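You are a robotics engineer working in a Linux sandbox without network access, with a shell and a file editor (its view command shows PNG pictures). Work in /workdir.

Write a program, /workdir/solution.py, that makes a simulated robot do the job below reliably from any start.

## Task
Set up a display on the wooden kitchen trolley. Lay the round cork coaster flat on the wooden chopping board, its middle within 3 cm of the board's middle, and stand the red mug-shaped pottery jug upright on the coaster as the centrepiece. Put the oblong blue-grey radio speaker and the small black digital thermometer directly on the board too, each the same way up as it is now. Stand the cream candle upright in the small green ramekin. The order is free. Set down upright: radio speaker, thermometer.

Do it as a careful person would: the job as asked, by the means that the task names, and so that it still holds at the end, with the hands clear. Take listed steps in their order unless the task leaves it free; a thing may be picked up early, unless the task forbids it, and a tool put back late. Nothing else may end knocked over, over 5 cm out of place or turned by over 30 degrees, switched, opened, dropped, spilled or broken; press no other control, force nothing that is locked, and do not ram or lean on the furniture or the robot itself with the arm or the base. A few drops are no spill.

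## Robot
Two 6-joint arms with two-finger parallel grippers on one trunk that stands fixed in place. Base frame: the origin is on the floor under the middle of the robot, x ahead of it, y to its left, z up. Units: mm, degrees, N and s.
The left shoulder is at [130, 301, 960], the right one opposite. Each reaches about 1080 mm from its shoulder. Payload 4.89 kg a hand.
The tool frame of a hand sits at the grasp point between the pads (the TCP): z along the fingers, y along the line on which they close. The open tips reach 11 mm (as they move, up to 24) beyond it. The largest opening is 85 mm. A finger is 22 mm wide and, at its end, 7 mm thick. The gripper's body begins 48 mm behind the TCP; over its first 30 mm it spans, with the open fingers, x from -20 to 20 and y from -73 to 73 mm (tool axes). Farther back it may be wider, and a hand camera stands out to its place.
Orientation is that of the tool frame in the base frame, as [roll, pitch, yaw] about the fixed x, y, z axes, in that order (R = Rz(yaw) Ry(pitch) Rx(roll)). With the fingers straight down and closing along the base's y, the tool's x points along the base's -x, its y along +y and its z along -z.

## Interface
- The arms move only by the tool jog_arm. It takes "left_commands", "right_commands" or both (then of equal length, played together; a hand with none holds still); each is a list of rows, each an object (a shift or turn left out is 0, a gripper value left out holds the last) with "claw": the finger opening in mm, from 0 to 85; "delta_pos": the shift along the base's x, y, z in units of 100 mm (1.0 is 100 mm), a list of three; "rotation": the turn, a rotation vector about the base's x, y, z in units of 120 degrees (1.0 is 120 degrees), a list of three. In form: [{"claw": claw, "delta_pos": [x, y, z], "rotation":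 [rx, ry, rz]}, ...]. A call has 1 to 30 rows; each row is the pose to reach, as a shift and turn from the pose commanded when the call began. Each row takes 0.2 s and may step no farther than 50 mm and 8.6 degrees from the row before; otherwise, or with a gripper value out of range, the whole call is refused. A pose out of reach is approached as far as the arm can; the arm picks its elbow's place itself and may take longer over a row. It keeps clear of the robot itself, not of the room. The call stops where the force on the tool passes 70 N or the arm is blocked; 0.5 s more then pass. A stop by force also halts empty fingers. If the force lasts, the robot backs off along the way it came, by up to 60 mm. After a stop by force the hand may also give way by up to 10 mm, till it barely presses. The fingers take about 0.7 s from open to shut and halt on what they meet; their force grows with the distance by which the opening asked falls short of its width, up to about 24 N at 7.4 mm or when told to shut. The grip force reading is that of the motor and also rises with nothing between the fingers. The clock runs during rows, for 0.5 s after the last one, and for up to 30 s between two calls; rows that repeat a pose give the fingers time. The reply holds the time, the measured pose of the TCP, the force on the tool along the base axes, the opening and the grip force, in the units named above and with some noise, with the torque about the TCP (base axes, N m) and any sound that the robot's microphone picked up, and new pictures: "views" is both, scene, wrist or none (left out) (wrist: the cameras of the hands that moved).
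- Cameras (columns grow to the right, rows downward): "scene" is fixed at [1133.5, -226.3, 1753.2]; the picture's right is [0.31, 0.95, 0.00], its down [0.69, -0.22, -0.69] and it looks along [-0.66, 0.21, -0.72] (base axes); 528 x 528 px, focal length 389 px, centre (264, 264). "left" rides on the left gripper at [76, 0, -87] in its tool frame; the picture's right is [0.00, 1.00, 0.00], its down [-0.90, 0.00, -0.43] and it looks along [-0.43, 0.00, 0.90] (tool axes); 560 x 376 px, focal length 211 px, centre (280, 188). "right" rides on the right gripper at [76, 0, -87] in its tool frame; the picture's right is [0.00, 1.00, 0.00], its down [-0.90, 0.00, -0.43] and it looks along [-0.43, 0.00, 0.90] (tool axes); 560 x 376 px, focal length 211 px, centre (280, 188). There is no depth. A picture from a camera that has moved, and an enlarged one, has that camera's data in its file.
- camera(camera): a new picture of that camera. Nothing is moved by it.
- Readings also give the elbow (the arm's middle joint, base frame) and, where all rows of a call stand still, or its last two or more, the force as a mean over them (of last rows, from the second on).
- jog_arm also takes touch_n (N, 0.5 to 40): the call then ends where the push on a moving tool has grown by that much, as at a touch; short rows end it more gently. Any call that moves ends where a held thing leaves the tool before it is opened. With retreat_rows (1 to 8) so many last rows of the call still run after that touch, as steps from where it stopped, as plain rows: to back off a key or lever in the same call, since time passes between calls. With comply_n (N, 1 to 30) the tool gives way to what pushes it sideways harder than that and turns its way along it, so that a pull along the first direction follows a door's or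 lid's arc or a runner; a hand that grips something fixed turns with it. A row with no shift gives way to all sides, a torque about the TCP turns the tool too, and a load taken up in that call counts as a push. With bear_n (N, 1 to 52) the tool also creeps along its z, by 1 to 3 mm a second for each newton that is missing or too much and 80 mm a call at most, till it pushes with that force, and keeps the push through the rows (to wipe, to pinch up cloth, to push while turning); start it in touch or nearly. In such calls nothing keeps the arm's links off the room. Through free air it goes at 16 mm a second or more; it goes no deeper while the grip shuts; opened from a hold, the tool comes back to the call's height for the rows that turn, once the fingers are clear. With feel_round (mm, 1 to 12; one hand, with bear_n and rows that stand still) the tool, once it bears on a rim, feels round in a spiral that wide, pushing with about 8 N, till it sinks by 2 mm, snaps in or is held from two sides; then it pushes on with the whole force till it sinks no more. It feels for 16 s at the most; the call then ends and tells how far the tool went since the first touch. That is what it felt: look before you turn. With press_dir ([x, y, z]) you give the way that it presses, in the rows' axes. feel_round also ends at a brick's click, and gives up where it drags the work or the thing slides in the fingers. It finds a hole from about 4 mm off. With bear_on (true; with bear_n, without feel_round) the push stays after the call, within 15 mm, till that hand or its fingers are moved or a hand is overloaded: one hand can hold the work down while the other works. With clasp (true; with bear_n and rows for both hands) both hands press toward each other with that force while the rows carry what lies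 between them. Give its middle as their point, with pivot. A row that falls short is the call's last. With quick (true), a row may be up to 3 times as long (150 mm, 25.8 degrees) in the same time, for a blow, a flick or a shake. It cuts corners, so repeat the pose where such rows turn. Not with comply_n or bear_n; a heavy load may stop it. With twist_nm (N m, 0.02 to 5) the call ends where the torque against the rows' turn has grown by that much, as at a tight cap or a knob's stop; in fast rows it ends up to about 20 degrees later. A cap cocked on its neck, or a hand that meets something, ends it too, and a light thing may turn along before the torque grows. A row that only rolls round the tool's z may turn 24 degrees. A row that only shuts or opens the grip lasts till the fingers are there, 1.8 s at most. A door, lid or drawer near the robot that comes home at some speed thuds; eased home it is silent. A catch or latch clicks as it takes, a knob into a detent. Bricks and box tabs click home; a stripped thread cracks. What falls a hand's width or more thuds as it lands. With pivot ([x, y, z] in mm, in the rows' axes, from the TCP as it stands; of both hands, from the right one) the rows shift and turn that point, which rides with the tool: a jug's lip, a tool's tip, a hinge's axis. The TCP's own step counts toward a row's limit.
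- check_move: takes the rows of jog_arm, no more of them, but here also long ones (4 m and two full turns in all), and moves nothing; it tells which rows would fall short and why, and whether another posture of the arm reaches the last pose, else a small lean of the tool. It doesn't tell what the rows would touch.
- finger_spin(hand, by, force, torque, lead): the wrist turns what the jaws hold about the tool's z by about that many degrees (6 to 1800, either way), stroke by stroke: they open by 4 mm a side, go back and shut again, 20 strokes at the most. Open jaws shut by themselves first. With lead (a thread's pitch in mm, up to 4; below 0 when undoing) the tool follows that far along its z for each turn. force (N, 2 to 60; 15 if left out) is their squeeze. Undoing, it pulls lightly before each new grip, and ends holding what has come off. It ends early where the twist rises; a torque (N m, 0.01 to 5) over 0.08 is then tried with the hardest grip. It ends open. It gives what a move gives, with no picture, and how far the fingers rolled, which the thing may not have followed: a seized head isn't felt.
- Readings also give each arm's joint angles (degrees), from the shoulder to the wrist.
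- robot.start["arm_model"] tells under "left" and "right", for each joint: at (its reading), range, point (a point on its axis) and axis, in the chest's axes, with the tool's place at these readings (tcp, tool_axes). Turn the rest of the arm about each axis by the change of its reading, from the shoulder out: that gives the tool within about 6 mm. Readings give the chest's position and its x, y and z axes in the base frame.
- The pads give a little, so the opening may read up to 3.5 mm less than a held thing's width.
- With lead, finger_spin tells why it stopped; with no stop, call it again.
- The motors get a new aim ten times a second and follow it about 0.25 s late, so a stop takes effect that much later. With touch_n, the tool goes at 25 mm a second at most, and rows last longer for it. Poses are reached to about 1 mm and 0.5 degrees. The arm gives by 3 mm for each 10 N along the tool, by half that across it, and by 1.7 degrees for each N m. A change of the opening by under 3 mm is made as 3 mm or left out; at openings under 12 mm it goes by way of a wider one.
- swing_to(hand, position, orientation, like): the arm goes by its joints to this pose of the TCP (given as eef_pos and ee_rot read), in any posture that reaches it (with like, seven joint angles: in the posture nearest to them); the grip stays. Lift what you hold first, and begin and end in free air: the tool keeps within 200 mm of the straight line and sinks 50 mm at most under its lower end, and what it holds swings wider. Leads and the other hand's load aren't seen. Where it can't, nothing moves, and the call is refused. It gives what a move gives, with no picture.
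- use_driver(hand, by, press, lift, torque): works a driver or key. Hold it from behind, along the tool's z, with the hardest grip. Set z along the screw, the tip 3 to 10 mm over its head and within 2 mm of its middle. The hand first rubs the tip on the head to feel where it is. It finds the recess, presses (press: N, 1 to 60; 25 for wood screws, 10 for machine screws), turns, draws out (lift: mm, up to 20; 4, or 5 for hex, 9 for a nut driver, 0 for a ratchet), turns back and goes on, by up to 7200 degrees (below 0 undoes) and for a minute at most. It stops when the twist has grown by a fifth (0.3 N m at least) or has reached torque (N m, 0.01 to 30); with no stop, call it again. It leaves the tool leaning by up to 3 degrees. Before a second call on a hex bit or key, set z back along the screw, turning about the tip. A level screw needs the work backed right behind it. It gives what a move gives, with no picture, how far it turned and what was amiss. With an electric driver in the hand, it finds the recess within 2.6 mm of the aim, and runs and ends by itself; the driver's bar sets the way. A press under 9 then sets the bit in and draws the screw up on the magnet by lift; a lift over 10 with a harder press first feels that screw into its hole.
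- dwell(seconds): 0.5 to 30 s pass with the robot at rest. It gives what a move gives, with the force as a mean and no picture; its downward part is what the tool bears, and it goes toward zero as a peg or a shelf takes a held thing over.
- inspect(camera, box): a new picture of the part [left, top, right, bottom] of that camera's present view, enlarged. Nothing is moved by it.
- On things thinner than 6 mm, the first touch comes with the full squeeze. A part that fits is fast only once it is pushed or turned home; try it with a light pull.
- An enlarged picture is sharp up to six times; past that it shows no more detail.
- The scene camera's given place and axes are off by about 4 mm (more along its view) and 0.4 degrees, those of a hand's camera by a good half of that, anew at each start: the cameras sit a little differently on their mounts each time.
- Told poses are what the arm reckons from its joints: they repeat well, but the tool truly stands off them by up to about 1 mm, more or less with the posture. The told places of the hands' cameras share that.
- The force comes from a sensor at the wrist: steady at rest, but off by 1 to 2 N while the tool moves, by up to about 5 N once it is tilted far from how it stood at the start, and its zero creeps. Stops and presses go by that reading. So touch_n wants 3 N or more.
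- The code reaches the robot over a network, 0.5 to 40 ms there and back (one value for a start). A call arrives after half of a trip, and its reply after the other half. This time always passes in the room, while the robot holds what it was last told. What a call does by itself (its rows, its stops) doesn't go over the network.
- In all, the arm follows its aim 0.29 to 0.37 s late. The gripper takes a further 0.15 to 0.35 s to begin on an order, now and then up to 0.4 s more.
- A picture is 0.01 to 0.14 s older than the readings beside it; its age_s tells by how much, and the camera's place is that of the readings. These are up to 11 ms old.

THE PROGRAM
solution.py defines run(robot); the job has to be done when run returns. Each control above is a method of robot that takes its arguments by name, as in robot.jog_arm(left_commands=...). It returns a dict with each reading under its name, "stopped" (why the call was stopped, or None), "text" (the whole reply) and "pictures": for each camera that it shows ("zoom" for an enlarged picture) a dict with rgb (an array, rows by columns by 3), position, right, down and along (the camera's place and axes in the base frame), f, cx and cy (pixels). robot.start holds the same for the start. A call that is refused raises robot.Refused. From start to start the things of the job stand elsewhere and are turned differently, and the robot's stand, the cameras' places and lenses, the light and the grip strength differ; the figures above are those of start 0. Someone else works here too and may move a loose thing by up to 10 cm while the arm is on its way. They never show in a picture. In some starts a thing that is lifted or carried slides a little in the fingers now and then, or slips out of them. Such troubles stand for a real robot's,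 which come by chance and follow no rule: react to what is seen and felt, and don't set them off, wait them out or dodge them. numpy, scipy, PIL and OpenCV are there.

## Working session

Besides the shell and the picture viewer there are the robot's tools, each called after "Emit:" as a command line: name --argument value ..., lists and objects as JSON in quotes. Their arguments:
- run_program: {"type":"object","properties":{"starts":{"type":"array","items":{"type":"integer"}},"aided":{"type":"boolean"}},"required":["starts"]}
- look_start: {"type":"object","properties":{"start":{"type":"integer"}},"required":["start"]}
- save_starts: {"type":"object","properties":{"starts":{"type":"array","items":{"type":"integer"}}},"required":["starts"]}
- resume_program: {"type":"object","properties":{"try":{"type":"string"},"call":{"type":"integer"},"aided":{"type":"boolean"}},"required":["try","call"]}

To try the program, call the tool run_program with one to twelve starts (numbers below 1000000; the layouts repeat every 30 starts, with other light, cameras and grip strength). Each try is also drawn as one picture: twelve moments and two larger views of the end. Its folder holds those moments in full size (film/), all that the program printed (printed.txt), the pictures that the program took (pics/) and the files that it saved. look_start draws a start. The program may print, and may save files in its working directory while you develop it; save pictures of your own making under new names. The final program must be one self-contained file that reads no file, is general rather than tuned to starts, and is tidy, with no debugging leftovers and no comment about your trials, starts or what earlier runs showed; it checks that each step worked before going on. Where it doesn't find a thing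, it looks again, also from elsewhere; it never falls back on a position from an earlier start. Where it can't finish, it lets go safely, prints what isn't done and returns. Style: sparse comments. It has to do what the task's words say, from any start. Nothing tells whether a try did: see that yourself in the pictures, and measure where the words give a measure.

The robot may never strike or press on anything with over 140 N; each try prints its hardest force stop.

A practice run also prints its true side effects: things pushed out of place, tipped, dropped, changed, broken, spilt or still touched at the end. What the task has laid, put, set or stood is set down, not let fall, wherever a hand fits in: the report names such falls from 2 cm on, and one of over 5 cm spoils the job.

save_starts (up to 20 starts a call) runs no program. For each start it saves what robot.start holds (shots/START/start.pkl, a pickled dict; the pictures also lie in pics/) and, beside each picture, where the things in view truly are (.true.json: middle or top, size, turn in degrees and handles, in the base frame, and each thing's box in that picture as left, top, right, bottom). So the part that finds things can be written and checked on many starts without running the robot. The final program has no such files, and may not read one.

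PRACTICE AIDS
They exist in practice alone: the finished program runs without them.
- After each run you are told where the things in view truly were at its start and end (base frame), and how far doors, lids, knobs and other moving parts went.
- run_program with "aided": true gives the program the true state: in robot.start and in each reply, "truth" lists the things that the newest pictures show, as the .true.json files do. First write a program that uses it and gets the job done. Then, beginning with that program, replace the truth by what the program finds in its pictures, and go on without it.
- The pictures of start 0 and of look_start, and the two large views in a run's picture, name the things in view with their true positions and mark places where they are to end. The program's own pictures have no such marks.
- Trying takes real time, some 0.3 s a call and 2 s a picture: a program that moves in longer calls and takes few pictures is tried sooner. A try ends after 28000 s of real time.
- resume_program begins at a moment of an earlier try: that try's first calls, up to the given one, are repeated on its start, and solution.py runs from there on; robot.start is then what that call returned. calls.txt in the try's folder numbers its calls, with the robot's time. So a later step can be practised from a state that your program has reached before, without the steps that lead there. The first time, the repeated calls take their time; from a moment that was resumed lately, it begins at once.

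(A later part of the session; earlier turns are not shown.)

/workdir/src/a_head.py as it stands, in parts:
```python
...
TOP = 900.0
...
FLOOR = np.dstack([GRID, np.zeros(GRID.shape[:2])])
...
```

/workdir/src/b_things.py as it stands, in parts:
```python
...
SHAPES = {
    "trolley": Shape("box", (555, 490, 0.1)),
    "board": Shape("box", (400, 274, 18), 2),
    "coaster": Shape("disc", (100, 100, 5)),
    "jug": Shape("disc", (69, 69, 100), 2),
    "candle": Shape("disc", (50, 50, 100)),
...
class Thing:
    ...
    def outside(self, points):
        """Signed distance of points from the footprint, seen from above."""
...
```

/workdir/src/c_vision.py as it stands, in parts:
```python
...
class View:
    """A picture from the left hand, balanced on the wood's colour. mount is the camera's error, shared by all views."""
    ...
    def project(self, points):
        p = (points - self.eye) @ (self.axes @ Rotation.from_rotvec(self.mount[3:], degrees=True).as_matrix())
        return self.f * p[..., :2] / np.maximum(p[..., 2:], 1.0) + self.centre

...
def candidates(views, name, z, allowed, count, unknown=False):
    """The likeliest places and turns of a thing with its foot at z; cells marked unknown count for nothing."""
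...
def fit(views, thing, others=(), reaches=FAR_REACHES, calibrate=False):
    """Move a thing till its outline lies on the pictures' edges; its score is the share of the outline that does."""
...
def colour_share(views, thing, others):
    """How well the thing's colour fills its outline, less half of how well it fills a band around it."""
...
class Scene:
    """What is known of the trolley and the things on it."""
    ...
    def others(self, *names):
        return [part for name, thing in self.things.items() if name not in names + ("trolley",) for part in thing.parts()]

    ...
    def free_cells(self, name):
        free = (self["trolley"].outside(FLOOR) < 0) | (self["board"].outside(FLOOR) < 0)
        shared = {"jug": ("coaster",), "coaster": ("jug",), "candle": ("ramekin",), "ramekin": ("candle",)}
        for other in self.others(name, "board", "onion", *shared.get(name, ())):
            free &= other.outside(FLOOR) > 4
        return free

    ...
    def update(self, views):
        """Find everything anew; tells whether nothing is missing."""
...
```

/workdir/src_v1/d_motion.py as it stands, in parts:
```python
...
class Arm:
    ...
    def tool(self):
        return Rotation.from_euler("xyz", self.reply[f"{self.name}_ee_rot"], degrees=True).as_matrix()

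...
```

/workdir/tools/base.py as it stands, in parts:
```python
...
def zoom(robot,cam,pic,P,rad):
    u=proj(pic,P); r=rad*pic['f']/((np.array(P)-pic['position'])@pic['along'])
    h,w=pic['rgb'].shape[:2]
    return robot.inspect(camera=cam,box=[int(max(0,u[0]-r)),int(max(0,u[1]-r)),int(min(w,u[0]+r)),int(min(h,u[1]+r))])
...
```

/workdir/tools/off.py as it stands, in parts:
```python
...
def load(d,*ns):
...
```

Emit:
run_program --starts '[120,121,122,123,124,125,126,127,128,129]' --aided false

```text
start 120: the program ran to its end; ended at 424 s after 255 calls; force stops 0; side effects: none; picture: runs/022_start120/film.png
truly, at the start (base frame, mm): cork coaster middle [815.0, 100.0, 902.0], turned 0.0 degrees; chopping board middle [559.0, 206.0, 909.0], turned -2.0 degrees; pottery jug middle [820.0, 271.0, 950.0], turned 90.0 degrees; radio speaker middle [470.0, 495.0, 931.0], turned 0.0 degrees; room thermometer middle [351.0, 421.0, 927.0], turned 36.0 degrees; candle middle [498.0, 422.0, 950.0], turned -170.0 degrees; ramekin middle [619.0, 413.0, 922.0], turned 4.0 degrees; cocoa sachet middle [735.0, 461.0, 971.0], turned -69.0 degrees; cocoa sachet middle [748.0, 490.0, 974.0], turned -159.0 degrees; cocoa sachet middle [764.0, 448.0, 974.0], turned 21.0 degrees; cocoa sachet middle [777.0, 477.0, 971.0], turned 111.0 degrees; sachet tin middle [756.0, 469.0, 957.0], turned -2.0 degrees; onion middle [763.0, 377.0, 932.0], turned 0.0 degrees
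truly, at the end (base frame, mm): cork coaster middle [559.0, 208.0, 920.0], turned 1.0 degrees; chopping board middle [559.0, 206.0, 909.0], turned -2.0 degrees; pottery jug middle [558.0, 232.0, 973.0], turned 93.0 degrees; radio speaker middle [423.0, 210.0, 949.0], turned 88.0 degrees; room thermometer middle [707.0, 128.0, 945.0], turned 88.0 degrees; candle middle [620.0, 414.0, 955.0], turned -171.0 degrees; ramekin middle [619.0, 413.0, 922.0], turned 4.0 degrees
truly, parts that move: kitchen trolley drawer slides from 0 (shut) to 280 (open) mm: 0 at the start, 0 to 0 on the way, 0 at the end
The display is set up.

start 121: the program ran to its end; ended at 440 s after 264 calls; force stops 0; side effects: none; picture: runs/022_start121/film.png
truly, at the start (base frame, mm): cork coaster middle [765.0, 150.0, 902.0], turned 0.0 degrees; chopping board middle [496.0, 202.0, 909.0], turned -174.0 degrees; pottery jug middle [770.0, 321.0, 950.0], turned 90.0 degrees; radio speaker middle [420.0, 545.0, 931.0], turned 0.0 degrees; room thermometer middle [329.0, 404.0, 927.0], turned 153.0 degrees; candle middle [417.0, 450.0, 950.0], turned -33.0 degrees; ramekin middle [583.0, 437.0, 922.0], turned -31.0 degrees; cocoa sachet middle [685.0, 511.0, 971.0], turned -69.0 degrees; cocoa sachet middle [698.0, 540.0, 974.0], turned -159.0 degrees; cocoa sachet middle [714.0, 498.0, 974.0], turned 21.0 degrees; cocoa sachet middle [727.0, 527.0, 971.0], turned 111.0 degrees; sachet tin middle [706.0, 519.0, 957.0], turned -2.0 degrees; onion middle [713.0, 427.0, 932.0], turned 0.0 degrees; wooden spoon middle [864.0, 500.0, 1043.0], turned -180.0 degrees
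truly, at the end (base frame, mm): cork coaster middle [497.0, 202.0, 920.0], turned 0.0 degrees; chopping board middle [496.0, 202.0, 909.0], turned -174.0 degrees; pottery jug middle [492.0, 224.0, 973.0], turned 92.0 degrees; radio speaker middle [357.0, 186.0, 949.0], turned -84.0 degrees; room thermometer middle [648.0, 146.0, 945.0], turned 96.0 degrees; candle middle [585.0, 438.0, 955.0], turned -33.0 degrees; ramekin middle [583.0, 437.0, 922.0], turned -31.0 degrees; wooden turner middle [885.0, 465.0, 1042.0], turned -126.0 degrees; wooden spoon middle [864.0, 500.0, 1043.0], turned -180.0 degrees; wooden spoon middle [926.0, 464.0, 1043.0], turned -60.0 degrees; cocoa sachet middle [714.0, 498.0, 974.0], turned 21.0 degrees; cocoa sachet middle [685.0, 511.0, 971.0], turned -69.0 degrees; nylon spoon middle [885.0, 535.0, 1039.0], turned 120.0 degrees; onion middle [714.0, 427.0, 932.0], turned 0.0 degrees; cocoa sachet middle [727.0, 527.0, 971.0], turned 111.0 degrees; cocoa sachet middle [698.0, 540.0, 974.0], turned -159.0 degrees
truly, parts that move: kitchen trolley drawer slides from 0 (shut) to 280 (open) mm: 0 at the start, 0 to 0 on the way, 0 at the end
The display is set up.

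start 122: the program ran to its end; ended at 400 s after 242 calls; force stops 0; side effects: none; picture: runs/022_start122/film.png
truly, at the start (base frame, mm): cork coaster middle [765.0, 150.0, 902.0], turned 0.0 degrees; chopping board middle [509.0, 256.0, 909.0], turned -2.0 degrees; pottery jug middle [770.0, 321.0, 950.0], turned 90.0 degrees; radio speaker middle [349.0, 508.0, 931.0], turned 50.0 degrees; room thermometer middle [277.0, 313.0, 927.0], turned 89.0 degrees; candle middle [502.0, 463.0, 950.0], turned -97.0 degrees; ramekin middle [590.0, 490.0, 922.0], turned 0.0 degrees; cocoa sachet middle [685.0, 511.0, 971.0], turned -69.0 degrees; cocoa sachet middle [698.0, 540.0, 974.0], turned -159.0 degrees
truly, at the end (base frame, mm): cork coaster middle [509.0, 255.0, 920.0], turned 1.0 degrees; chopping board middle [509.0, 256.0, 909.0], turned -2.0 degrees; pottery jug middle [509.0, 277.0, 973.0], turned 90.0 degrees; radio speaker middle [371.0, 259.0, 949.0], turned 88.0 degrees; room thermometer middle [654.0, 179.0, 945.0], turned 88.0 degrees; candle middle [592.0, 491.0, 955.0], turned -98.0 degrees; ramekin middle [590.0, 490.0, 922.0], turned 0.0 degrees; wooden turner middle [885.0, 465.0, 1042.0], turned -126.0 degrees; wooden spoon middle [864.0, 500.0, 1043.0], turned -180.0 degrees; cocoa sachet middle [714.0, 498.0, 974.0], turned 21.0 degrees; cocoa sachet middle [685.0, 511.0, 971.0], turned -69.0 degrees; onion middle [713.0, 427.0, 932.0], turned 0.0 degrees; cocoa sachet middle [727.0, 527.0, 971.0], turned 111.0 degrees; cocoa sachet middle [698.0, 540.0, 974.0], turned -159.0 degrees; white wine bottle middle [962.0, 385.0, 1050.0], turned 25.0 degrees; sachet tin middle [706.0, 519.0, 957.0], turned -2.0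 degrees
truly, parts that move: kitchen trolley drawer slides from 0 (shut) to 280 (open) mm: 0 at the start, 0 to 0 on the way, 0 at the end
The display is set up.

start 123: the program ran to its end; ended at 409 s after 246 calls; force stops 0; side effects: none; picture: runs/022_start123/film.png
truly, at the start (base frame, mm): cork coaster middle [815.0, 100.0, 902.0], turned 0.0 degrees; chopping board middle [559.0, 206.0, 909.0], turned -2.0 degrees; pottery jug middle [820.0, 271.0, 950.0], turned 90.0 degrees; radio speaker middle [470.0, 495.0, 931.0], turned 0.0 degrees; room thermometer middle [459.0, 413.0, 927.0], turned 103.0 degrees; candle middle [520.0, 400.0, 950.0], turned 0.0 degrees; ramekin middle [630.0, 464.0, 922.0], turned 71.0 degrees; cocoa sachet middle [735.0, 461.0, 971.0], turned -69.0 degrees; cocoa sachet middle [748.0, 490.0, 974.0], turned -159.0 degrees; cocoa sachet middle [764.0, 448.0, 974.0], turned 21.0 degrees; cocoa sachet middle [777.0, 477.0, 971.0], turned 111.0 degrees; sachet tin middle [756.0, 469.0, 957.0], turned -2.0 degrees
truly, at the end (base frame, mm): cork coaster middle [559.0, 207.0, 920.0], turned 1.0 degrees; chopping board middle [559.0, 206.0, 909.0], turned -2.0 degrees; pottery jug middle [559.0, 230.0, 973.0], turned 91.0 degrees; radio speaker middle [423.0, 209.0, 949.0], turned 88.0 degrees; room thermometer middle [707.0, 131.0, 945.0], turned 88.0 degrees; candle middle [632.0, 465.0, 955.0], turned 0.0 degrees; ramekin middle [630.0, 464.0, 922.0], turned 71.0 degrees
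truly, parts that move: kitchen trolley drawer slides from 0 (shut) to 280 (open) mm: 0 at the start, 0 to 0 on the way, 0 at the end
The display is set up.

start 124: the program ran to its end; ended at 415 s after 250 calls; force stops 0; side effects: none; picture: runs/022_start124/film.png
truly, at the start (base frame, mm): cork coaster middle [815.0, 150.0, 902.0], turned 0.0 degrees; chopping board middle [523.0, 237.0, 909.0], turned 179.0 degrees; pottery jug middle [811.0, 291.0, 950.0], turned 69.0 degrees; radio speaker middle [470.0, 545.0, 931.0], turned 0.0 degrees; room thermometer middle [433.0, 483.0, 927.0], turned -179.0 degrees; candle middle [505.0, 426.0, 950.0], turned -9.0 degrees; ramekin middle [655.0, 464.0, 922.0], turned 176.0 degrees; cocoa sachet middle [735.0, 511.0, 971.0], turned -69.0 degrees; cocoa sachet middle [748.0, 540.0, 974.0], turned -159.0 degrees; cocoa sachet middle [764.0, 498.0, 974.0], turned 21.0 degrees; sachet tin middle [756.0, 519.0, 957.0], turned -2.0 degrees; cocoa sachet middle [777.0, 527.0, 971.0], turned 111.0 degrees; onion middle [763.0, 427.0, 932.0], turned 0.0 degrees
truly, at the end (base frame, mm): cork coaster middle [523.0, 237.0, 920.0], turned 1.0 degrees; chopping board middle [523.0, 237.0, 909.0], turned 179.0 degrees; pottery jug middle [529.0, 255.0, 973.0], turned 72.0 degrees; radio speaker middle [384.0, 236.0, 949.0], turned 89.0 degrees; room thermometer middle [670.0, 164.0, 945.0], turned -91.0 degrees; candle middle [657.0, 463.0, 955.0], turned -9.0 degrees; ramekin middle [655.0, 464.0, 922.0], turned 176.0 degrees; wooden turner middle [935.0, 465.0, 1042.0], turned -126.0 degrees; wooden spoon middle [914.0, 500.0, 1043.0], turned -180.0 degrees; cocoa sachet middle [764.0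, 498.0, 974.0], turned 21.0 degrees; cocoa sachet middle [735.0, 511.0, 971.0], turned -69.0 degrees; onion middle [764.0, 427.0, 932.0], turned 0.0 degrees; cocoa sachet middle [748.0, 540.0, 974.0], turned -159.0 degrees; wooden spoon middle [976.0, 464.0, 1043.0], turned -60.0 degrees; cocoa sachet middle [777.0, 527.0, 971.0], turned 111.0 degrees; nylon spoon middle [935.0, 535.0, 1039.0], turned 120.0 degrees
truly, parts that move: kitchen trolley drawer slides from 0 (shut) to 280 (open) mm: 0 at the start, 0 to 0 on the way, 0 at the end
The display is set up.

start 125: the program ran to its end; ended at 418 s after 244 calls; force stops 0; side effects: none; picture: runs/022_start125/film.png
truly, at the start (base frame, mm): cork coaster middle [815.0, 100.0, 902.0], turned 0.0 degrees; chopping board middle [559.0, 206.0, 909.0], turned -2.0 degrees; pottery jug middle [820.0, 271.0, 950.0], turned 90.0 degrees; radio speaker middle [470.0, 495.0, 931.0], turned 0.0 degrees; room thermometer middle [406.0, 425.0, 927.0], turned 139.0 degrees; candle middle [551.0, 406.0, 950.0], turned -155.0 degrees; ramekin middle [640.0, 440.0, 922.0], turned 0.0 degrees; cocoa sachet middle [748.0, 490.0, 974.0], turned -159.0 degrees; cocoa sachet middle [735.0, 461.0, 971.0], turned -69.0 degrees; cocoa sachet middle [777.0, 477.0, 971.0], turned 111.0 degrees; cocoa sachet middle [764.0, 448.0, 974.0], turned 21.0 degrees; sachet tin middle [756.0, 469.0, 957.0], turned -2.0 degrees; kitchen trolley drawer middle [590.0, 209.0, 804.0], slid to 0.0 (shut 0.0, open 280.0); wooden spoon middle [914.0, 450.0, 1043.0], turned -180.0 degrees; onion middle [763.0, 377.0, 932.0], turned 0.0 degrees
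truly, at the end (base frame, mm): cork coaster middle [559.0, 207.0, 920.0], turned 1.0 degrees; chopping board middle [559.0, 206.0, 909.0], turned -2.0 degrees; pottery jug middle [557.0, 227.0, 973.0], turned 90.0 degrees; radio speaker middle [421.0, 209.0, 949.0], turned 88.0 degrees; room thermometer middle [705.0, 130.0, 945.0], turned 89.0 degrees; candle middle [640.0, 439.0, 955.0], turned -155.0 degrees; ramekin middle [640.0, 440.0, 922.0], turned 0.0 degrees
truly, parts that move: kitchen trolley drawer slides from 0 (shut) to 280 (open) mm: 0 at the start, 0 to 0 on the way, 0 at the end
The display is set up.

start 126: the program ran to its end; ended at 410 s after 250 calls; force stops 0; side effects: none; picture: runs/022_start126/film.png
truly, at the start (base frame, mm): cork coaster middle [815.0, 100.0, 902.0], turned 0.0 degrees; chopping board middle [559.0, 206.0, 909.0], turned -2.0 degrees; pottery jug middle [816.0, 248.0, 950.0], turned 93.0 degrees; radio speaker middle [470.0, 495.0, 931.0], turned 0.0 degrees; room thermometer middle [407.0, 392.0, 927.0], turned -105.0 degrees; candle middle [471.0, 394.0, 950.0], turned -91.0 degrees; ramekin middle [622.0, 436.0, 922.0], turned 85.0 degrees; cocoa sachet middle [735.0, 461.0, 971.0], turned -69.0 degrees; cocoa sachet middle [748.0, 490.0, 974.0], turned -159.0 degrees; cocoa sachet middle [764.0, 448.0, 974.0], turned 21.0 degrees; cocoa sachet middle [777.0, 477.0, 971.0], turned 111.0 degrees; sachet tin middle [756.0, 469.0, 957.0], turned -2.0 degrees
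truly, at the end (base frame, mm): cork coaster middle [559.0, 207.0, 920.0], turned 1.0 degrees; chopping board middle [559.0, 206.0, 909.0], turned -2.0 degrees; pottery jug middle [557.0, 228.0, 973.0], turned 93.0 degrees; radio speaker middle [419.0, 213.0, 949.0], turned 88.0 degrees; room thermometer middle [703.0, 131.0, 945.0], turned -92.0 degrees; candle middle [623.0, 438.0, 955.0], turned -91.0 degrees; ramekin middle [622.0, 436.0, 922.0], turned 85.0 degrees
truly, parts that move: kitchen trolley drawer slides from 0 (shut) to 280 (open) mm: 0 at the start, 0 to 0 on the way, 0 at the end
The display is set up.

start 127: the program ran to its end; ended at 428 s after 252 calls; force stops 0; side effects: none; picture: runs/022_start127/film.png
truly, at the start (base frame, mm): cork coaster middle [815.0, 100.0, 902.0], turned 0.0 degrees; chopping board middle [546.0, 178.0, 909.0], turned 180.0 degrees; pottery jug middle [820.0, 271.0, 950.0], turned 90.0 degrees; radio speaker middle [470.0, 495.0, 931.0], turned 0.0 degrees; room thermometer middle [409.0, 412.0, 927.0], turned -54.0 degrees; candle middle [541.0, 362.0, 950.0], turned -105.0 degrees; ramekin middle [626.0, 478.0, 922.0], turned 119.0 degrees; cocoa sachet middle [735.0, 461.0, 971.0], turned -69.0 degrees; cocoa sachet middle [748.0, 490.0, 974.0], turned -159.0 degrees; cocoa sachet middle [764.0, 448.0, 974.0], turned 21.0 degrees; sachet tin middle [756.0, 469.0, 957.0], turned -2.0 degrees; cocoa sachet middle [777.0, 477.0, 971.0], turned 111.0 degrees; onion middle [763.0, 377.0, 932.0], turned 0.0 degrees
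truly, at the end (base frame, mm): cork coaster middle [546.0, 180.0, 920.0], turned 2.0 degrees; chopping board middle [546.0, 178.0, 909.0], turned 179.0 degrees; pottery jug middle [547.0, 203.0, 973.0], turned 91.0 degrees; radio speaker middle [409.0, 181.0, 949.0], turned 89.0 degrees; room thermometer middle [694.0, 108.0, 945.0], turned -90.0 degrees; candle middle [627.0, 481.0, 955.0], turned -105.0 degrees; ramekin middle [626.0, 478.0, 922.0], turned 119.0 degrees
truly, parts that move: kitchen trolley drawer slides from 0 (shut) to 280 (open) mm: 0 at the start, 0 to 0 on the way, 0 at the end
The display is set up.

start 128: the program ran to its end; ended at 413 s after 254 calls; force stops 0; side effects: none; picture: runs/022_start128/film.png
truly, at the start (base frame, mm): cork coaster middle [815.0, 100.0, 902.0], turned 0.0 degrees; chopping board middle [559.0, 206.0, 909.0], turned -2.0 degrees; pottery jug middle [820.0, 271.0, 950.0], turned 90.0 degrees; radio speaker middle [470.0, 495.0, 931.0], turned 0.0 degrees; room thermometer middle [384.0, 404.0, 927.0], turned 138.0 degrees; candle middle [508.0, 417.0, 950.0], turned -54.0 degrees; ramekin middle [655.0, 450.0, 922.0], turned -179.0 degrees; cocoa sachet middle [735.0, 461.0, 971.0], turned -69.0 degrees; cocoa sachet middle [748.0, 490.0, 974.0], turned -159.0 degrees; cocoa sachet middle [764.0, 448.0, 974.0], turned 21.0 degrees; sachet tin middle [756.0, 469.0, 957.0], turned -2.0 degrees; cocoa sachet middle [777.0, 477.0, 971.0], turned 111.0 degrees; onion middle [763.0, 377.0, 932.0], turned 0.0 degrees; wooden spoon middle [914.0, 450.0, 1043.0], turned -180.0 degrees; kitchen trolley drawer middle [590.0, 209.0, 804.0], slid to 0.0 (shut 0.0, open 280.0)
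truly, at the end (base frame, mm): cork coaster middle [560.0, 206.0, 920.0], turned 0.0 degrees; chopping board middle [559.0, 206.0, 909.0], turned -2.0 degrees; pottery jug middle [558.0, 227.0, 973.0], turned 90.0 degrees; radio speaker middle [422.0, 207.0, 949.0], turned 88.0 degrees; room thermometer middle [706.0, 129.0, 945.0], turned 88.0 degrees; candle middle [656.0, 450.0, 955.0], turned -72.0 degrees; ramekin middle [655.0, 450.0, 922.0], turned -179.0 degrees
truly, parts that move: kitchen trolley drawer slides from 0 (shut) to 280 (open) mm: 0 at the start, 0 to 0 on the way, 0 at the end
The display is set up.

start 129: the program ran to its end; ended at 446 s after 272 calls; force stops 0; side effects: none; picture: runs/022_start129/film.png
truly, at the start (base frame, mm): cork coaster middle [792.0, 106.0, 902.0], turned -104.0 degrees; chopping board middle [492.0, 156.0, 909.0], turned 175.0 degrees; pottery jug middle [820.0, 271.0, 950.0], turned 90.0 degrees; radio speaker middle [470.0, 495.0, 931.0], turned 0.0 degrees; room thermometer middle [341.0, 438.0, 927.0], turned -101.0 degrees; candle middle [463.0, 404.0, 950.0], turned 104.0 degrees; ramekin middle [618.0, 424.0, 922.0], turned 171.0 degrees; kitchen trolley drawer middle [590.0, 209.0, 804.0], slid to 0.0 (shut 0.0, open 280.0); cocoa sachet middle [735.0, 461.0, 971.0], turned -69.0 degrees
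truly, at the end (base frame, mm): cork coaster middle [494.0, 158.0, 920.0], turned -103.0 degrees; chopping board middle [492.0, 156.0, 909.0], turned 175.0 degrees; pottery jug middle [493.0, 181.0, 973.0], turned 91.0 degrees; radio speaker middle [356.0, 169.0, 949.0], turned 84.0 degrees; room thermometer middle [633.0, 74.0, 945.0], turned -95.0 degrees; candle middle [620.0, 427.0, 955.0], turned 101.0 degrees; ramekin middle [618.0, 424.0, 922.0], turned 171.0 degrees; wooden turner middle [935.0, 415.0, 1042.0], turned -126.0 degrees; wooden spoon middle [914.0, 450.0, 1043.0], turned -180.0 degrees; cocoa sachet middle [764.0, 448.0, 974.0], turned 21.0 degrees; cocoa sachet middle [735.0, 461.0, 971.0], turned -69.0 degrees; cocoa sachet middle [748.0, 490.0, 974.0], turned -159.0 degrees; cocoa sachet middle [777.0, 477.0, 971.0], turned 111.0 degrees; onion middle [764.0, 377.0, 932.0], turned 0.0 degrees; sachet tin middle [756.0, 469.0, 957.0], turned -2.0 degrees; white wine bottle middle [1012.0, 335.0, 1050.0], turned 25.0 degrees
truly, parts that move: kitchen trolley drawer slides from 0 (shut) to 280 (open) mm: 0 at the start, 0 to 0 on the way, 0 at the end
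The display is set up.
```

```bash
cd /workdir; cat runs/021_start110/printed.txt; ls runs/021_start110/pics | head -30; ls runs/021_start110/pics | wc -l; head -30 runs/021_start110/calls.txt; cat tools/off.py; cat tools/dev.py
```

```text
Not done: coaster, jug
000_left.json
000_left.png
000_right.json
000_right.png
000_scene.json
000_scene.png
007_zoom.json
007_zoom.png
010_zoom.json
010_zoom.png
012_zoom.json
012_zoom.png
016_zoom.json
016_zoom.png
019_zoom.json
019_zoom.png
021_zoom.json
021_zoom.png
024_zoom.json
024_zoom.png
026_zoom.json
026_zoom.png
030_zoom.json
030_zoom.png
034_zoom.json
034_zoom.png
038_zoom.json
038_zoom.png
040_zoom.json
040_zoom.png
208
1 1.3 s jog_arm
2 3.2 s jog_arm
3 4.6 s jog_arm
4 5.9 s jog_arm
5 8.6 s jog_arm
6 8.7 s inspect
7 11.8 s jog_arm
8 11.8 s inspect
9 15.8 s jog_arm
10 15.8 s inspect
11 20.9 s jog_arm
12 23.3 s jog_arm
13 23.3 s inspect
14 37.5 s jog_arm
15 37.6 s inspect
16 40.3 s jog_arm
17 40.3 s inspect
18 44.3 s jog_arm
19 44.3 s inspect
20 47.5 s jog_arm
21 47.5 s inspect
22 62.2 s jog_arm
23 63.7 s jog_arm
24 63.7 s inspect
25 65.1 s jog_arm
26 67.6 s jog_arm
27 67.7 s inspect
28 69.0 s jog_arm
29 73.0 s jog_arm
30 73.0 s inspect
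import glob,pickle,sys,time
exec(''.join(open(f).read() for f in sorted(glob.glob('/workdir/src/*.py'))))
np.set_printoptions(precision=2,suppress=True,linewidth=170)
def load(d,*ns):
    V=[];mount=None
    for n in ns:
        p=pickle.load(open('%s/v%03d.pkl'%(d,n),'rb')); pic=p['pic']; pic['rgb']=cv2.imread('%s/v%03d.png'%(d,n))[:,:,::-1].copy()
        if mount is None: mount=p['mount']
        mount[:]=p['mount']
        V.append(View(pic,p['tcp'],p['tool'],p['gap'],mount)); V[-1].tcp=p['tcp']; V[-1].tool=p['tool']
    S=Scene()
    for k,(kind,size,r,foot,yaw,*l) in p['things'].items(): S.things[k]=Thing(k,Shape(kind,size,r),foot,yaw,0.8,*l)
    return V,S,p['truth']
def draw(view,things,col=(255,0,0)):
    im=(np.clip(view.rgb,0,1)*255).astype(np.uint8)[:,:,::-1].copy()
    for t in things:
        h=cv2.convexHull((view.project(t.points())*8).astype(np.int32)); cv2.polylines(im,[h],True,col,1,cv2.LINE_AA,3)
    return im


# ======== development wrapper ========
import json as _json, time as _time, pickle as _pickle, traceback as _tb
np.set_printoptions(precision=1, suppress=True, linewidth=200)
_KEY = {'pottery jug': 'jug', 'candle': 'candle', 'radio speaker': 'speaker', 'room thermometer': 'thermometer', 'ramekin': 'ramekin',
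        'cork coaster': 'coaster', 'chopping board': 'board', 'sachet tin': 'tin', 'onion': 'onion'}
_T = {}; _S = {'n': 0, 'clock': 0, 'pic': 0}
_F = open('log.txt', 'w')
def _log(*a):
    print('%3d %6.1f' % (_S['n'], _S['clock']), *a, file=_F, flush=True)
def _see(r):
    if 'clock' in r: _S['clock'] = r['clock']
    for t in r.get('truth') or []:
        k = _KEY.get(t['name'])
        if not k: continue
        o = _T.get(k)
        if o is None or np.linalg.norm(np.subtract(o['centre'], t['centre'])) > 2.5 or abs(o.get('tilt', 0) - t.get('tilt', 0)) > 2 or abs(wrap(o.get('yaw', 0) - t.get('yaw', 0))) > 3:
            _log('   TRUE', k, t['centre'], 'yaw', t.get('yaw'), 'tilt', t.get('tilt'), 'foot', t.get('foot_top_z'))
        _T[k] = t
class _Proxy:
    def __init__(s, r):
        s.r = r; s.start = r.start; s.Refused = r.Refused; _see(r.start)
    def __getattr__(s, k):
        f = getattr(s.r, k)
        def g(**kw):
            r = f(**kw); _S['n'] += 1
            if 'clock' in r: _S['clock'] = r['clock']
            if k == 'jog_arm':
                h = 'left' if 'left_commands' in kw else 'right'; rows = kw[h + '_commands']
                _log('  jog', h[0], len(rows), {a: b for a, b in kw.items() if 'commands' not in a} or '', 'claw=%s' % rows[0]['claw'] if 'claw' in rows[0] else '',
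                     r[h + '_eef_pos'], r[h + '_ee_rot'], 'F', r[h + '_wrist_force'], 'T', r[h + '_wrist_torque'], 'gap', r[h + '_finger_gap'], 'STOP ' + r['stopped'][:110] if r['stopped'] else '',
                     ' '.join(l for l in r['text'].split('\n') if 'sound' in l or 'short' in l or 'heard' in l)[:200])
            elif k != 'inspect': _log('  call', k, r.get('text', '')[:200])
            _see(r)
            return r
        return g
def _err(t):
    g = _T.get(t.name)
    if not g: return ''
    c = np.array(g['centre'], float)
    if t.name == 'jug': c -= 21 * heading(g['yaw'])
    return 'err %s %s' % ((t.foot - c)[:2], '%.0f' % wrap(t.yaw - g['yaw'], 360 if t.name == 'jug' else 180) if t.shape.kind != 'disc' or t.name == 'jug' else '')
def _show(t):
    return 'None' if t is None else '%s %s %s yaw %.0f score %.2f %s' % (t.name, 'tilt%.0f' % t.tilt if t.tilt > 1 else '', t.foot, t.yaw, t.score, _err(t))
def _wrap(cls, name, after=None, before=None):
    f = getattr(cls, name) if cls else globals()[name]
    def g(*a, **k):
        if before: before(*a, **k)
        try: r = f(*a, **k)
        except Trouble as e:
            if not getattr(e, 'seen', 0): _log('TROUBLE', name, e); e.seen = 1
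            raise
        if after: after(r, *a, **k)
        return r
    if cls: setattr(cls, name, g)
    else: globals()[name] = g
_vi = View.__init__
def _vinit(s, picture, tcp, tool, gap, mount, *a, **k):
    _vi(s, picture, tcp, tool, gap, mount, *a, **k); n = _S['n']
    if 'job' not in _S: return
    cv2.imwrite('v%03d.png' % n, picture['rgb'][:, :, ::-1])
    d = {k: v for k, v in picture.items() if k != 'rgb'}
    _pickle.dump(dict(pic=d, tcp=tcp, tool=tool, gap=gap, mount=mount.copy(), truth=dict(_T),
                      things={k: (t.shape.kind, t.shape.size, t.shape.rounding, t.foot, t.yaw, t.lean) for k, t in _S['job'].scene.things.items()}), open('v%03d.pkl' % n, 'wb'))
    _log('  picture v%03d' % n)
View.__init__ = _vinit
_wrap(Job, '__init__', after=lambda r, s, *a: _S.update(job=s))
_wrap(Scene, 'search', after=lambda r, s, v, n, *a, **k: _log('    search', n, '->', _show(max(r, key=lambda t: t.score, default=None))))
def _inhand(r, im, view, last):
    L = _S['job'].load; g = _T.get(L.thing.name); t = L.thing
    mid = (t.world([21 if t.name == 'jug' else 0, 0, t.shape.size[2] / 2]) - _S['ref'].tcp) @ _S['ref'].tool
    true = (np.array(g['centre']) - view.tcp) @ view.tool if g else mid
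    _log('  HAND %s fit %.2f slide %s' % (t.name, r[1], r[0]), 'true %s err %s tilt %s' % ((true - mid)[[0, 2]], (slid(mid[None], r[0])[0, 0] - true)[[0, 2]], g and g['tilt']))
_wrap(Imprint, 'track', after=_inhand)
_wrap(Imprint, '__init__', after=lambda r, s, v, *a: _S.update(ref=v))
_wrap(Scene, 'locate', after=lambda r, s, v, n, *a, **k: _log('  LOC%d' % len(v), r, _show(s.things.get(n))))
_wrap(Scene, 'update', after=lambda r, s, v: _log('UPDATE', r, _show(s.things.get('board')), '|', _show(s.things.get('trolley')), [k for k in ('tin', 'onion') if k in s.things]))
_wrap(None, 'choose_grip', after=lambda r, s, n, *a, **k: _log('  grip', n, *((r[0], 'goal', r[1].foot, '%.0f' % r[1].yaw) if r else ('none',))))
for _m in [m for m in vars(Job) if not m.startswith('_') and m not in ('picture', 'stays', 'check_load', 'unfinished', 'work', 'held', 'next_step', 'park_right') and callable(getattr(Job, m))]:
    _wrap(Job, _m, before=lambda s, *a, _m=_m, **k: _log('>', _m, *[x if isinstance(x, (str, np.ndarray, int, float)) else '' for x in a]))
_run = run
def run(robot):
    t0 = _time.process_time()
    try: _run(_Proxy(robot))
    except Exception:
        _log(_tb.format_exc()); raise
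    _log('END cpu %.0f' % (_time.process_time() - t0))
```

View /workdir/runs/021_start110/film.png

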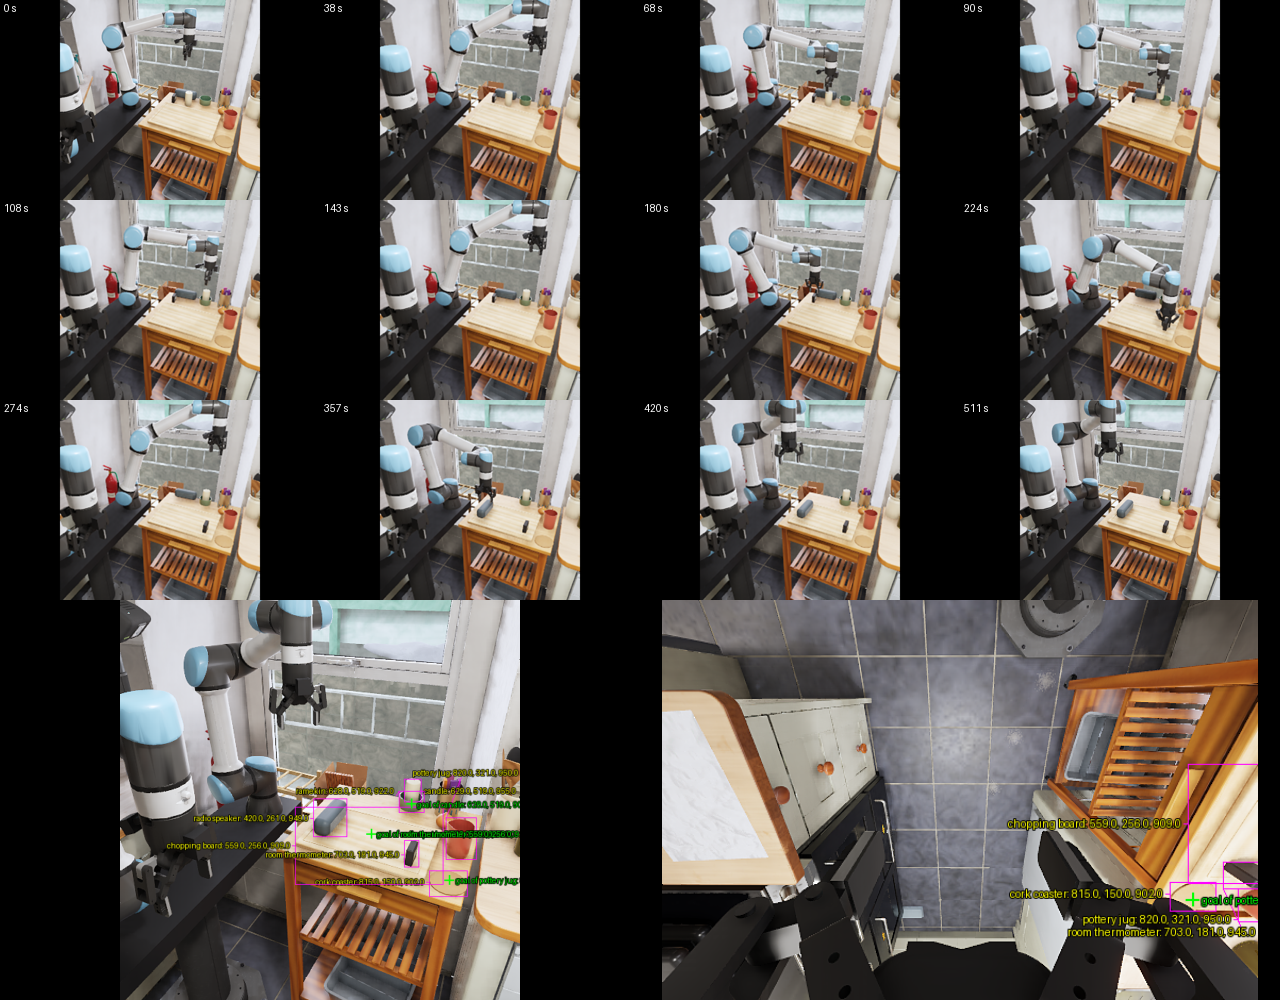

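```bash
cd /workdir && cat runs/021_start110/pics/007_zoom.json; echo; cat runs/021_start110/pics/000_left.json; echo; ls runs/021_start110/pics | grep zoom.png | head -12 | tr '\n' ' '; cat tools/tile.py; python3 tools/tile.py out/a.png 2 $(ls runs/021_start110/pics/*zoom.png | head -6)
```

```text
{"position": [322.3, 303.9, 1387.5], "right": [-0.0008, 1.0, 0.0007], "down": [0.903, 0.0004, 0.4299], "along": [0.4299, 0.0009, -0.903], "f": 369.3, "cx": 280.0, "cy": 328.8, "age_s": 0.028}
{"position": [394.4, 512.1, 1315.5], "right": [-0.001, 1.0, 0.0008], "down": [0.9028, 0.0006, 0.43], "along": [0.43, 0.0012, -0.9028], "f": 211.2, "cx": 280.0, "cy": 188.0, "age_s": 0.036}
007_zoom.png 010_zoom.png 012_zoom.png 016_zoom.png 019_zoom.png 021_zoom.png 024_zoom.png 026_zoom.png 030_zoom.png 034_zoom.png 038_zoom.png 040_zoom.png import sys,cv2,numpy as np
cols=int(sys.argv[2]); ims=[cv2.imread(f) for f in sys.argv[3:]]
h=max(i.shape[0] for i in ims); w=max(i.shape[1] for i in ims)
out=np.zeros((h*((len(ims)+cols-1)//cols),w*cols,3),np.uint8)
for k,i in enumerate(ims):
    y,x=k//cols*h,k%cols*w
    out[y:y+i.shape[0],x:x+i.shape[1]]=i
    cv2.putText(out,sys.argv[3+k].split('/')[-1][:-4],(x+4,y+16),0,0.5,(0,0,255),1)
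cv2.imwrite(sys.argv[1],out)
```

View /workdir/out/a.png

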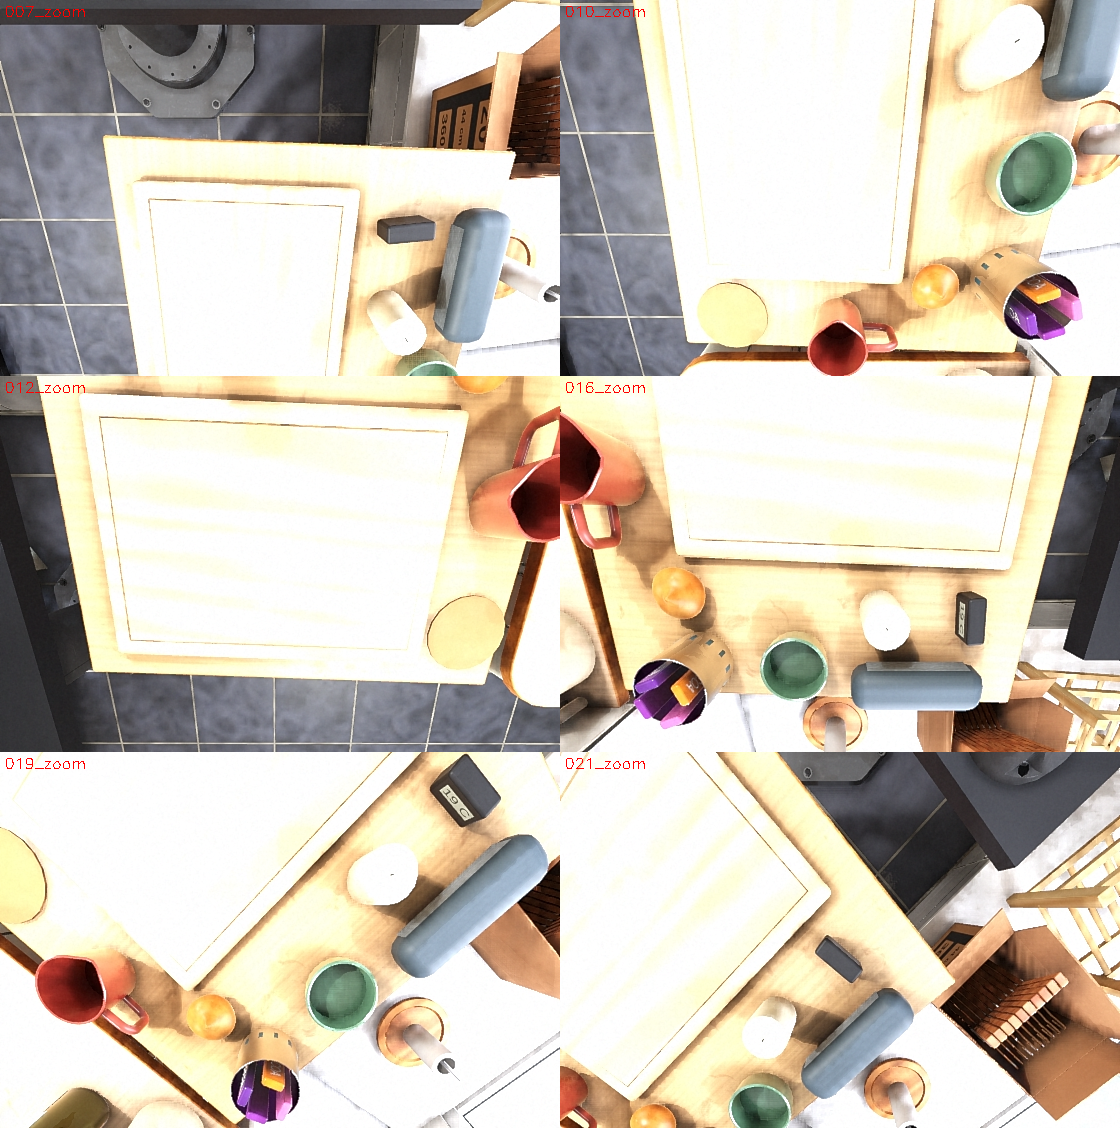

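```bash
cd /workdir && cat > tools/un.py <<'EOF'
"""load pictures of unaided runs"""
exec(open('/workdir/tools/off.py').read())
import json
CAM=np.array([[0,1,0],[-0.9028,0,-0.43],[-0.43,0,0.9028]]).T
def raw(f):
    p=json.load(open(f[:-4]+'.json')); p['rgb']=cv2.imread(f)[:,:,::-1].copy(); return p
def uview(f,mount,gap=85.,post=None):
    p=raw(f); A=np.column_stack([p[k] for k in ('right','down','along')]); tool=A@CAM.T
    if post: p['rgb']=post(p['rgb'])
    return View(p,np.array(p['position'])-tool@[76,0,-87],tool,gap,mount)
def zooms(d): return sorted(glob.glob(d+'/pics/*zoom.png'))
EOF
cat > tools/u1.py <<'EOF'
exec(open('/workdir/tools/un.py').read())
for d in sorted(glob.glob('runs/01[5-7]_*')+glob.glob('runs/02[0-2]_*')):
    Z=zooms(d)[:4]; out=[]
    for f in Z[1:3]:
        rgb=cv2.imread(f)[:,:,::-1].astype(np.float32)/255
        h, s, v = cv2.split(cv2.cvtColor(cv2.blur(rgb, (3, 3)), cv2.COLOR_RGB2HSV))
        wood = (h > 18) & (h < 58) & (s > 0.12) & (s < 0.55) & (v > 0.5)
        out.append('%s clip %s wood %.2f'%(np.round(np.median(rgb[wood],axis=0)*255).astype(int),np.round((rgb>0.985).mean((0,1)),2),wood.mean()))
    print(d[5:],*out)
EOF
python3 tools/u1.py
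```

```text
015_start1 [241 204 166] clip [0.06 0.   0.  ] wood 0.66 [236 202 162] clip [0. 0. 0.] wood 0.72
015_start2 [243 220 188] clip [0.08 0.   0.01] wood 0.62 [214 194 165] clip [0. 0. 0.] wood 0.69
015_start3 [251 230 190] clip [0.37 0.09 0.04] wood 0.54 [234 213 175] clip [0.01 0.   0.  ] wood 0.70
015_start4 [236 216 172] clip [0.01 0.   0.  ] wood 0.60 [217 199 158] clip [0. 0. 0.] wood 0.66
015_start7 [230 209 171] clip [0.   0.02 0.03] wood 0.37 [219 200 163] clip [0. 0. 0.] wood 0.67
015_start8 [214 198 163] clip [0.   0.   0.01] wood 0.46 [203 188 154] clip [0. 0. 0.] wood 0.55
016_start13 [219 200 163] clip [0. 0. 0.] wood 0.62 [208 188 150] clip [0. 0. 0.] wood 0.73
016_start14 [254 228 189] clip [0.39 0.03 0.03] wood 0.60 [234 208 171] clip [0. 0. 0.] wood 0.69
016_start15 [230 206 168] clip [0. 0. 0.] wood 0.63 [230 204 164] clip [0. 0. 0.] wood 0.74
016_start16 [231 214 175] clip [0. 0. 0.] wood 0.64 [219 204 168] clip [0. 0. 0.] wood 0.65
016_start17 [229 214 172] clip [0. 0. 0.] wood 0.61 [197 181 143] clip [0. 0. 0.] wood 0.69
016_start18 [199 180 148] clip [0. 0. 0.] wood 0.61 [205 185 149] clip [0. 0. 0.] wood 0.69
016_start19 [231 210 171] clip [0. 0. 0.] wood 0.62 [230 208 167] clip [0. 0. 0.] wood 0.74
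016_start20 [185 169 143] clip [0. 0. 0.] wood 0.35 [190 175 147] clip [0. 0. 0.] wood 0.63
016_start21 [215 191 156] clip [0. 0. 0.] wood 0.62 [197 172 139] clip [0. 0. 0.] wood 0.69
016_start22 [227 204 166] clip [0. 0. 0.] wood 0.64 [229 203 162] clip [0. 0. 0.] wood 0.73
016_start23 [189 175 142] clip [0. 0. 0.] wood 0.33 [198 186 151] clip [0. 0. 0.] wood 0.46
016_start24 [186 170 141] clip [0. 0. 0.] wood 0.55 [196 178 147] clip [0. 0. 0.] wood 0.67
017_start25 [252 232 189] clip [0.37 0.1  0.02] wood 0.57 [222 206 169] clip [0. 0. 0.] wood 0.65
017_start26 [212 194 161] clip [0. 0. 0.] wood 0.63 [217 199 165] clip [0. 0. 0.] wood 0.71
017_start27 [240 215 178] clip [0.02 0.   0.01] wood 0.61 [231 204 165] clip [0. 0. 0.] wood 0.70
017_start28 [209 193 163] clip [0. 0. 0.] wood 0.54 [215 200 169] clip [0. 0. 0.] wood 0.64
017_start29 [218 203 166] clip [0.   0.   0.01] wood 0.50 [219 204 166] clip [0. 0. 0.] wood 0.66
017_start30 [212 195 165] clip [0. 0. 0.] wood 0.59 [231 211 176] clip [0. 0. 0.] wood 0.70
017_start35 [210 193 164] clip [0. 0. 0.] wood 0.58 [216 197 165] clip [0. 0. 0.] wood 0.70
017_start36 [227 206 173] clip [0.   0.   0.01] wood 0.57 [217 197 164] clip [0. 0. 0.] wood 0.68
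017_start40 [217 200 164] clip [0.   0.   0.01] wood 0.49 [242 224 184] clip [0.15 0.03 0.  ] wood 0.60
017_start41 [242 224 186] clip [0.05 0.02 0.02] wood 0.60 [220 201 164] clip [0. 0. 0.] wood 0.70
017_start42 [216 195 166] clip [0. 0. 0.] wood 0.59 [208 187 158] clip [0. 0. 0.] wood 0.68
017_start69 [216 197 158] clip [0.   0.   0.01] wood 0.53 [228 208 167] clip [0. 0. 0.] wood 0.68
020_start100 [237 219 182] clip [0.01 0.01 0.02] wood 0.62 [225 206 169] clip [0. 0. 0.] wood 0.69
020_start101 [227 210 173] clip [0. 0. 0.] wood 0.61 [236 215 174] clip [0. 0. 0.] wood 0.71
020_start102 [212 194 162] clip [0. 0. 0.] wood 0.59 [230 209 172] clip [0. 0. 0.] wood 0.69
020_start103 [222 204 168] clip [0. 0. 0.] wood 0.57 [202 184 150] clip [0. 0. 0.] wood 0.72
020_start104 [222 190 150] clip [0. 0. 0.] wood 0.61 [212 179 140] clip [0. 0. 0.] wood 0.69
020_start105 [192 181 144] clip [0. 0. 0.] wood 0.48 [205 194 157] clip [0. 0. 0.] wood 0.65
020_start106 [250 227 192] clip [0.33 0.01 0.01] wood 0.60 [251 230 194] clip [0.32 0.   0.  ] wood 0.65
020_start107 [242 219 179] clip [0.05 0.   0.01] wood 0.60 [231 206 166] clip [0. 0. 0.] wood 0.70
020_start108 [240 218 178] clip [0.16 0.05 0.02] wood 0.51 [241 224 186] clip [0.07 0.01 0.  ] wood 0.63
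020_start109 [251 225 182] clip [0.34 0.03 0.02] wood 0.62 [243 216 173] clip [0.06 0.   0.  ] wood 0.73
021_start110 [252 214 159] clip [0.62 0.54 0.36] wood 0.16 [253 225 167] clip [0.61 0.54 0.26] wood 0.14
021_start111 [207 192 159] clip [0. 0. 0.] wood 0.58 [211 193 159] clip [0. 0. 0.] wood 0.70
021_start112 [239 219 175] clip [0.04 0.02 0.02] wood 0.60 [219 200 161] clip [0. 0. 0.] wood 0.71
021_start113 [205 192 160] clip [0. 0. 0.] wood 0.55 [218 202 166] clip [0. 0. 0.] wood 0.69
021_start114 [226 203 161] clip [0. 0. 0.] wood 0.62 [234 208 163] clip [0. 0. 0.] wood 0.70
021_start115 [228 210 175] clip [0. 0. 0.] wood 0.56 [232 214 179] clip [0. 0. 0.] wood 0.64
021_start116 [197 183 150] clip [0. 0. 0.] wood 0.47 [214 202 169] clip [0. 0. 0.] wood 0.56
021_start117 [216 200 167] clip [0. 0. 0.] wood 0.51 [217 200 165] clip [0. 0. 0.] wood 0.65
021_start118 [248 227 187] clip [0.23 0.01 0.  ] wood 0.59 [239 219 181] clip [0.02 0.   0.  ] wood 0.66
021_start119 [203 178 144] clip [0. 0. 0.] wood 0.39 [197 174 138] clip [0. 0. 0.] wood 0.70
022_start120 [248 218 178] clip [0.24 0.01 0.01] wood 0.63 [235 205 165] clip [0. 0. 0.] wood 0.69
022_start121 [199 181 148] clip [0. 0. 0.] wood 0.65 [178 163 132] clip [0. 0. 0.] wood 0.71
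022_start122 [243 219 179] clip [0.07 0.   0.  ] wood 0.64 [227 206 168] clip [0. 0. 0.] wood 0.70
022_start123 [239 209 172] clip [0.01 0.   0.  ] wood 0.61 [229 198 159] clip [0. 0. 0.] wood 0.70
022_start124 [228 208 174] clip [0. 0. 0.] wood 0.54 [228 212 179] clip [0. 0. 0.] wood 0.65
022_start125 [217 198 169] clip [0. 0. 0.] wood 0.56 [220 199 167] clip [0. 0. 0.] wood 0.69
022_start126 [205 187 154] clip [0. 0. 0.] wood 0.62 [213 192 157] clip [0. 0. 0.] wood 0.69
022_start127 [225 205 172] clip [0. 0. 0.] wood 0.60 [225 202 165] clip [0. 0. 0.] wood 0.69
022_start128 [217 202 166] clip [0.   0.   0.02] wood 0.44 [213 199 163] clip [0. 0. 0.] wood 0.55
022_start129 [238 198 161] clip [0.02 0.   0.  ] wood 0.64 [234 193 155] clip [0. 0. 0.] wood 0.73
```

```bash
cd /workdir && cat > tools/u2.py <<'EOF'
exec(open('/workdir/tools/un.py').read())
d='runs/021_start110'; m=np.zeros(6); V=[uview(f,m) for f in zooms(d)[:4]]
S=Scene(); print(S.update(V))
for k,t in S.things.items(): print(k,t.foot,round(t.yaw),round(t.score,2))
g=Thing('coaster',SHAPES['coaster'],np.array([815.,150,900]))
o=S.others('coaster'); t=fit(V,g,o); print('fit',t.foot,t.score,'colour',colour_share(V,t,o))
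print([(c.foot,round(c.score,2)) for c in candidates(V,'coaster',TOP,S.free_cells('coaster')&~(S['board'].outside(FLOOR)<0),3)])
for v,f in zip(V,zooms(d)):
    r=raw(f)['rgb']
    for nm,p in (('coaster',[815,150,905]),('table',[740,95,900]),('board',[560,256,918])):
        u=v.project(np.array(p,float)).astype(int)
        if 3<u[0]<557 and 3<u[1]<373: print(f[-12:],nm,r[u[1]-3:u[1]+3,u[0]-3:u[0]+3].mean((0,1)),[round(float(c[u[1],u[0]]),2) for c in v.hsv])
EOF
python3 tools/u2.py
```

```text
False
board [557.34 255.26 900.  ] -2 0.86
trolley [590.44 330.39 900.  ] -2 0.71
jug [819.24 299.78 900.  ] 93 0.73
ramekin [625.83 519.04 900.  ] 0 0.94
speaker [467.68 543.53 900.  ] -1 0.46
candle [518.34 449.34 900.  ] 0 0.74
thermometer [407.03 454.52 900.  ] 95 0.75
tin [750. 518. 900.] 0 0.48
onion [758. 426. 900.] 0 0.31
fit [812.96 149.65 900.  ] 0.974671703465338 colour 0.023906644
[(array([812., 150., 900.]), 0.75), (array([808., 566., 900.]), 0.37), (array([426., 470., 900.]), 0.35)]
007_zoom.png board [254.64 254.39 254.53] [192.52, 0.06, 0.96]
010_zoom.png coaster [254.47 253.92 185.39] [67.0, 0.24, 0.88]
010_zoom.png table [254.36 254.33 254.17] [214.1, 0.06, 0.91]
010_zoom.png board [254.58 254.69 254.67] [214.21, 0.06, 0.91]
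012_zoom.png coaster [254.64 245.92 175.92] [49.67, 0.29, 0.85]
012_zoom.png table [254.61 254.47 254.33] [264.99, 0.04, 0.87]
012_zoom.png board [254.67 254.56 254.36] [268.92, 0.03, 0.86]
016_zoom.png board [254.78 254.64 254.64] [201.23, 0.08, 0.95]
```

```bash
cd /workdir && Z=($(ls runs/021_start110/pics/*zoom.png)); echo ${#Z[@]}; python3 tools/tile.py out/a.png 3 runs/021_start110/pics/000_left.png runs/021_start110/pics/000_scene.png ${Z[8]} ${Z[9]} ${Z[10]} ${Z[16]} ${Z[30]} ${Z[40]} ${Z[46]} ${Z[62]} ${Z[70]} ${Z[74]}; python3 -c "
import cv2
i=cv2.imread('out/a.png'); cv2.imwrite('out/a.png',cv2.resize(i,None,fx=0.7,fy=0.7,interpolation=cv2.INTER_AREA))"
```

```text
101
```

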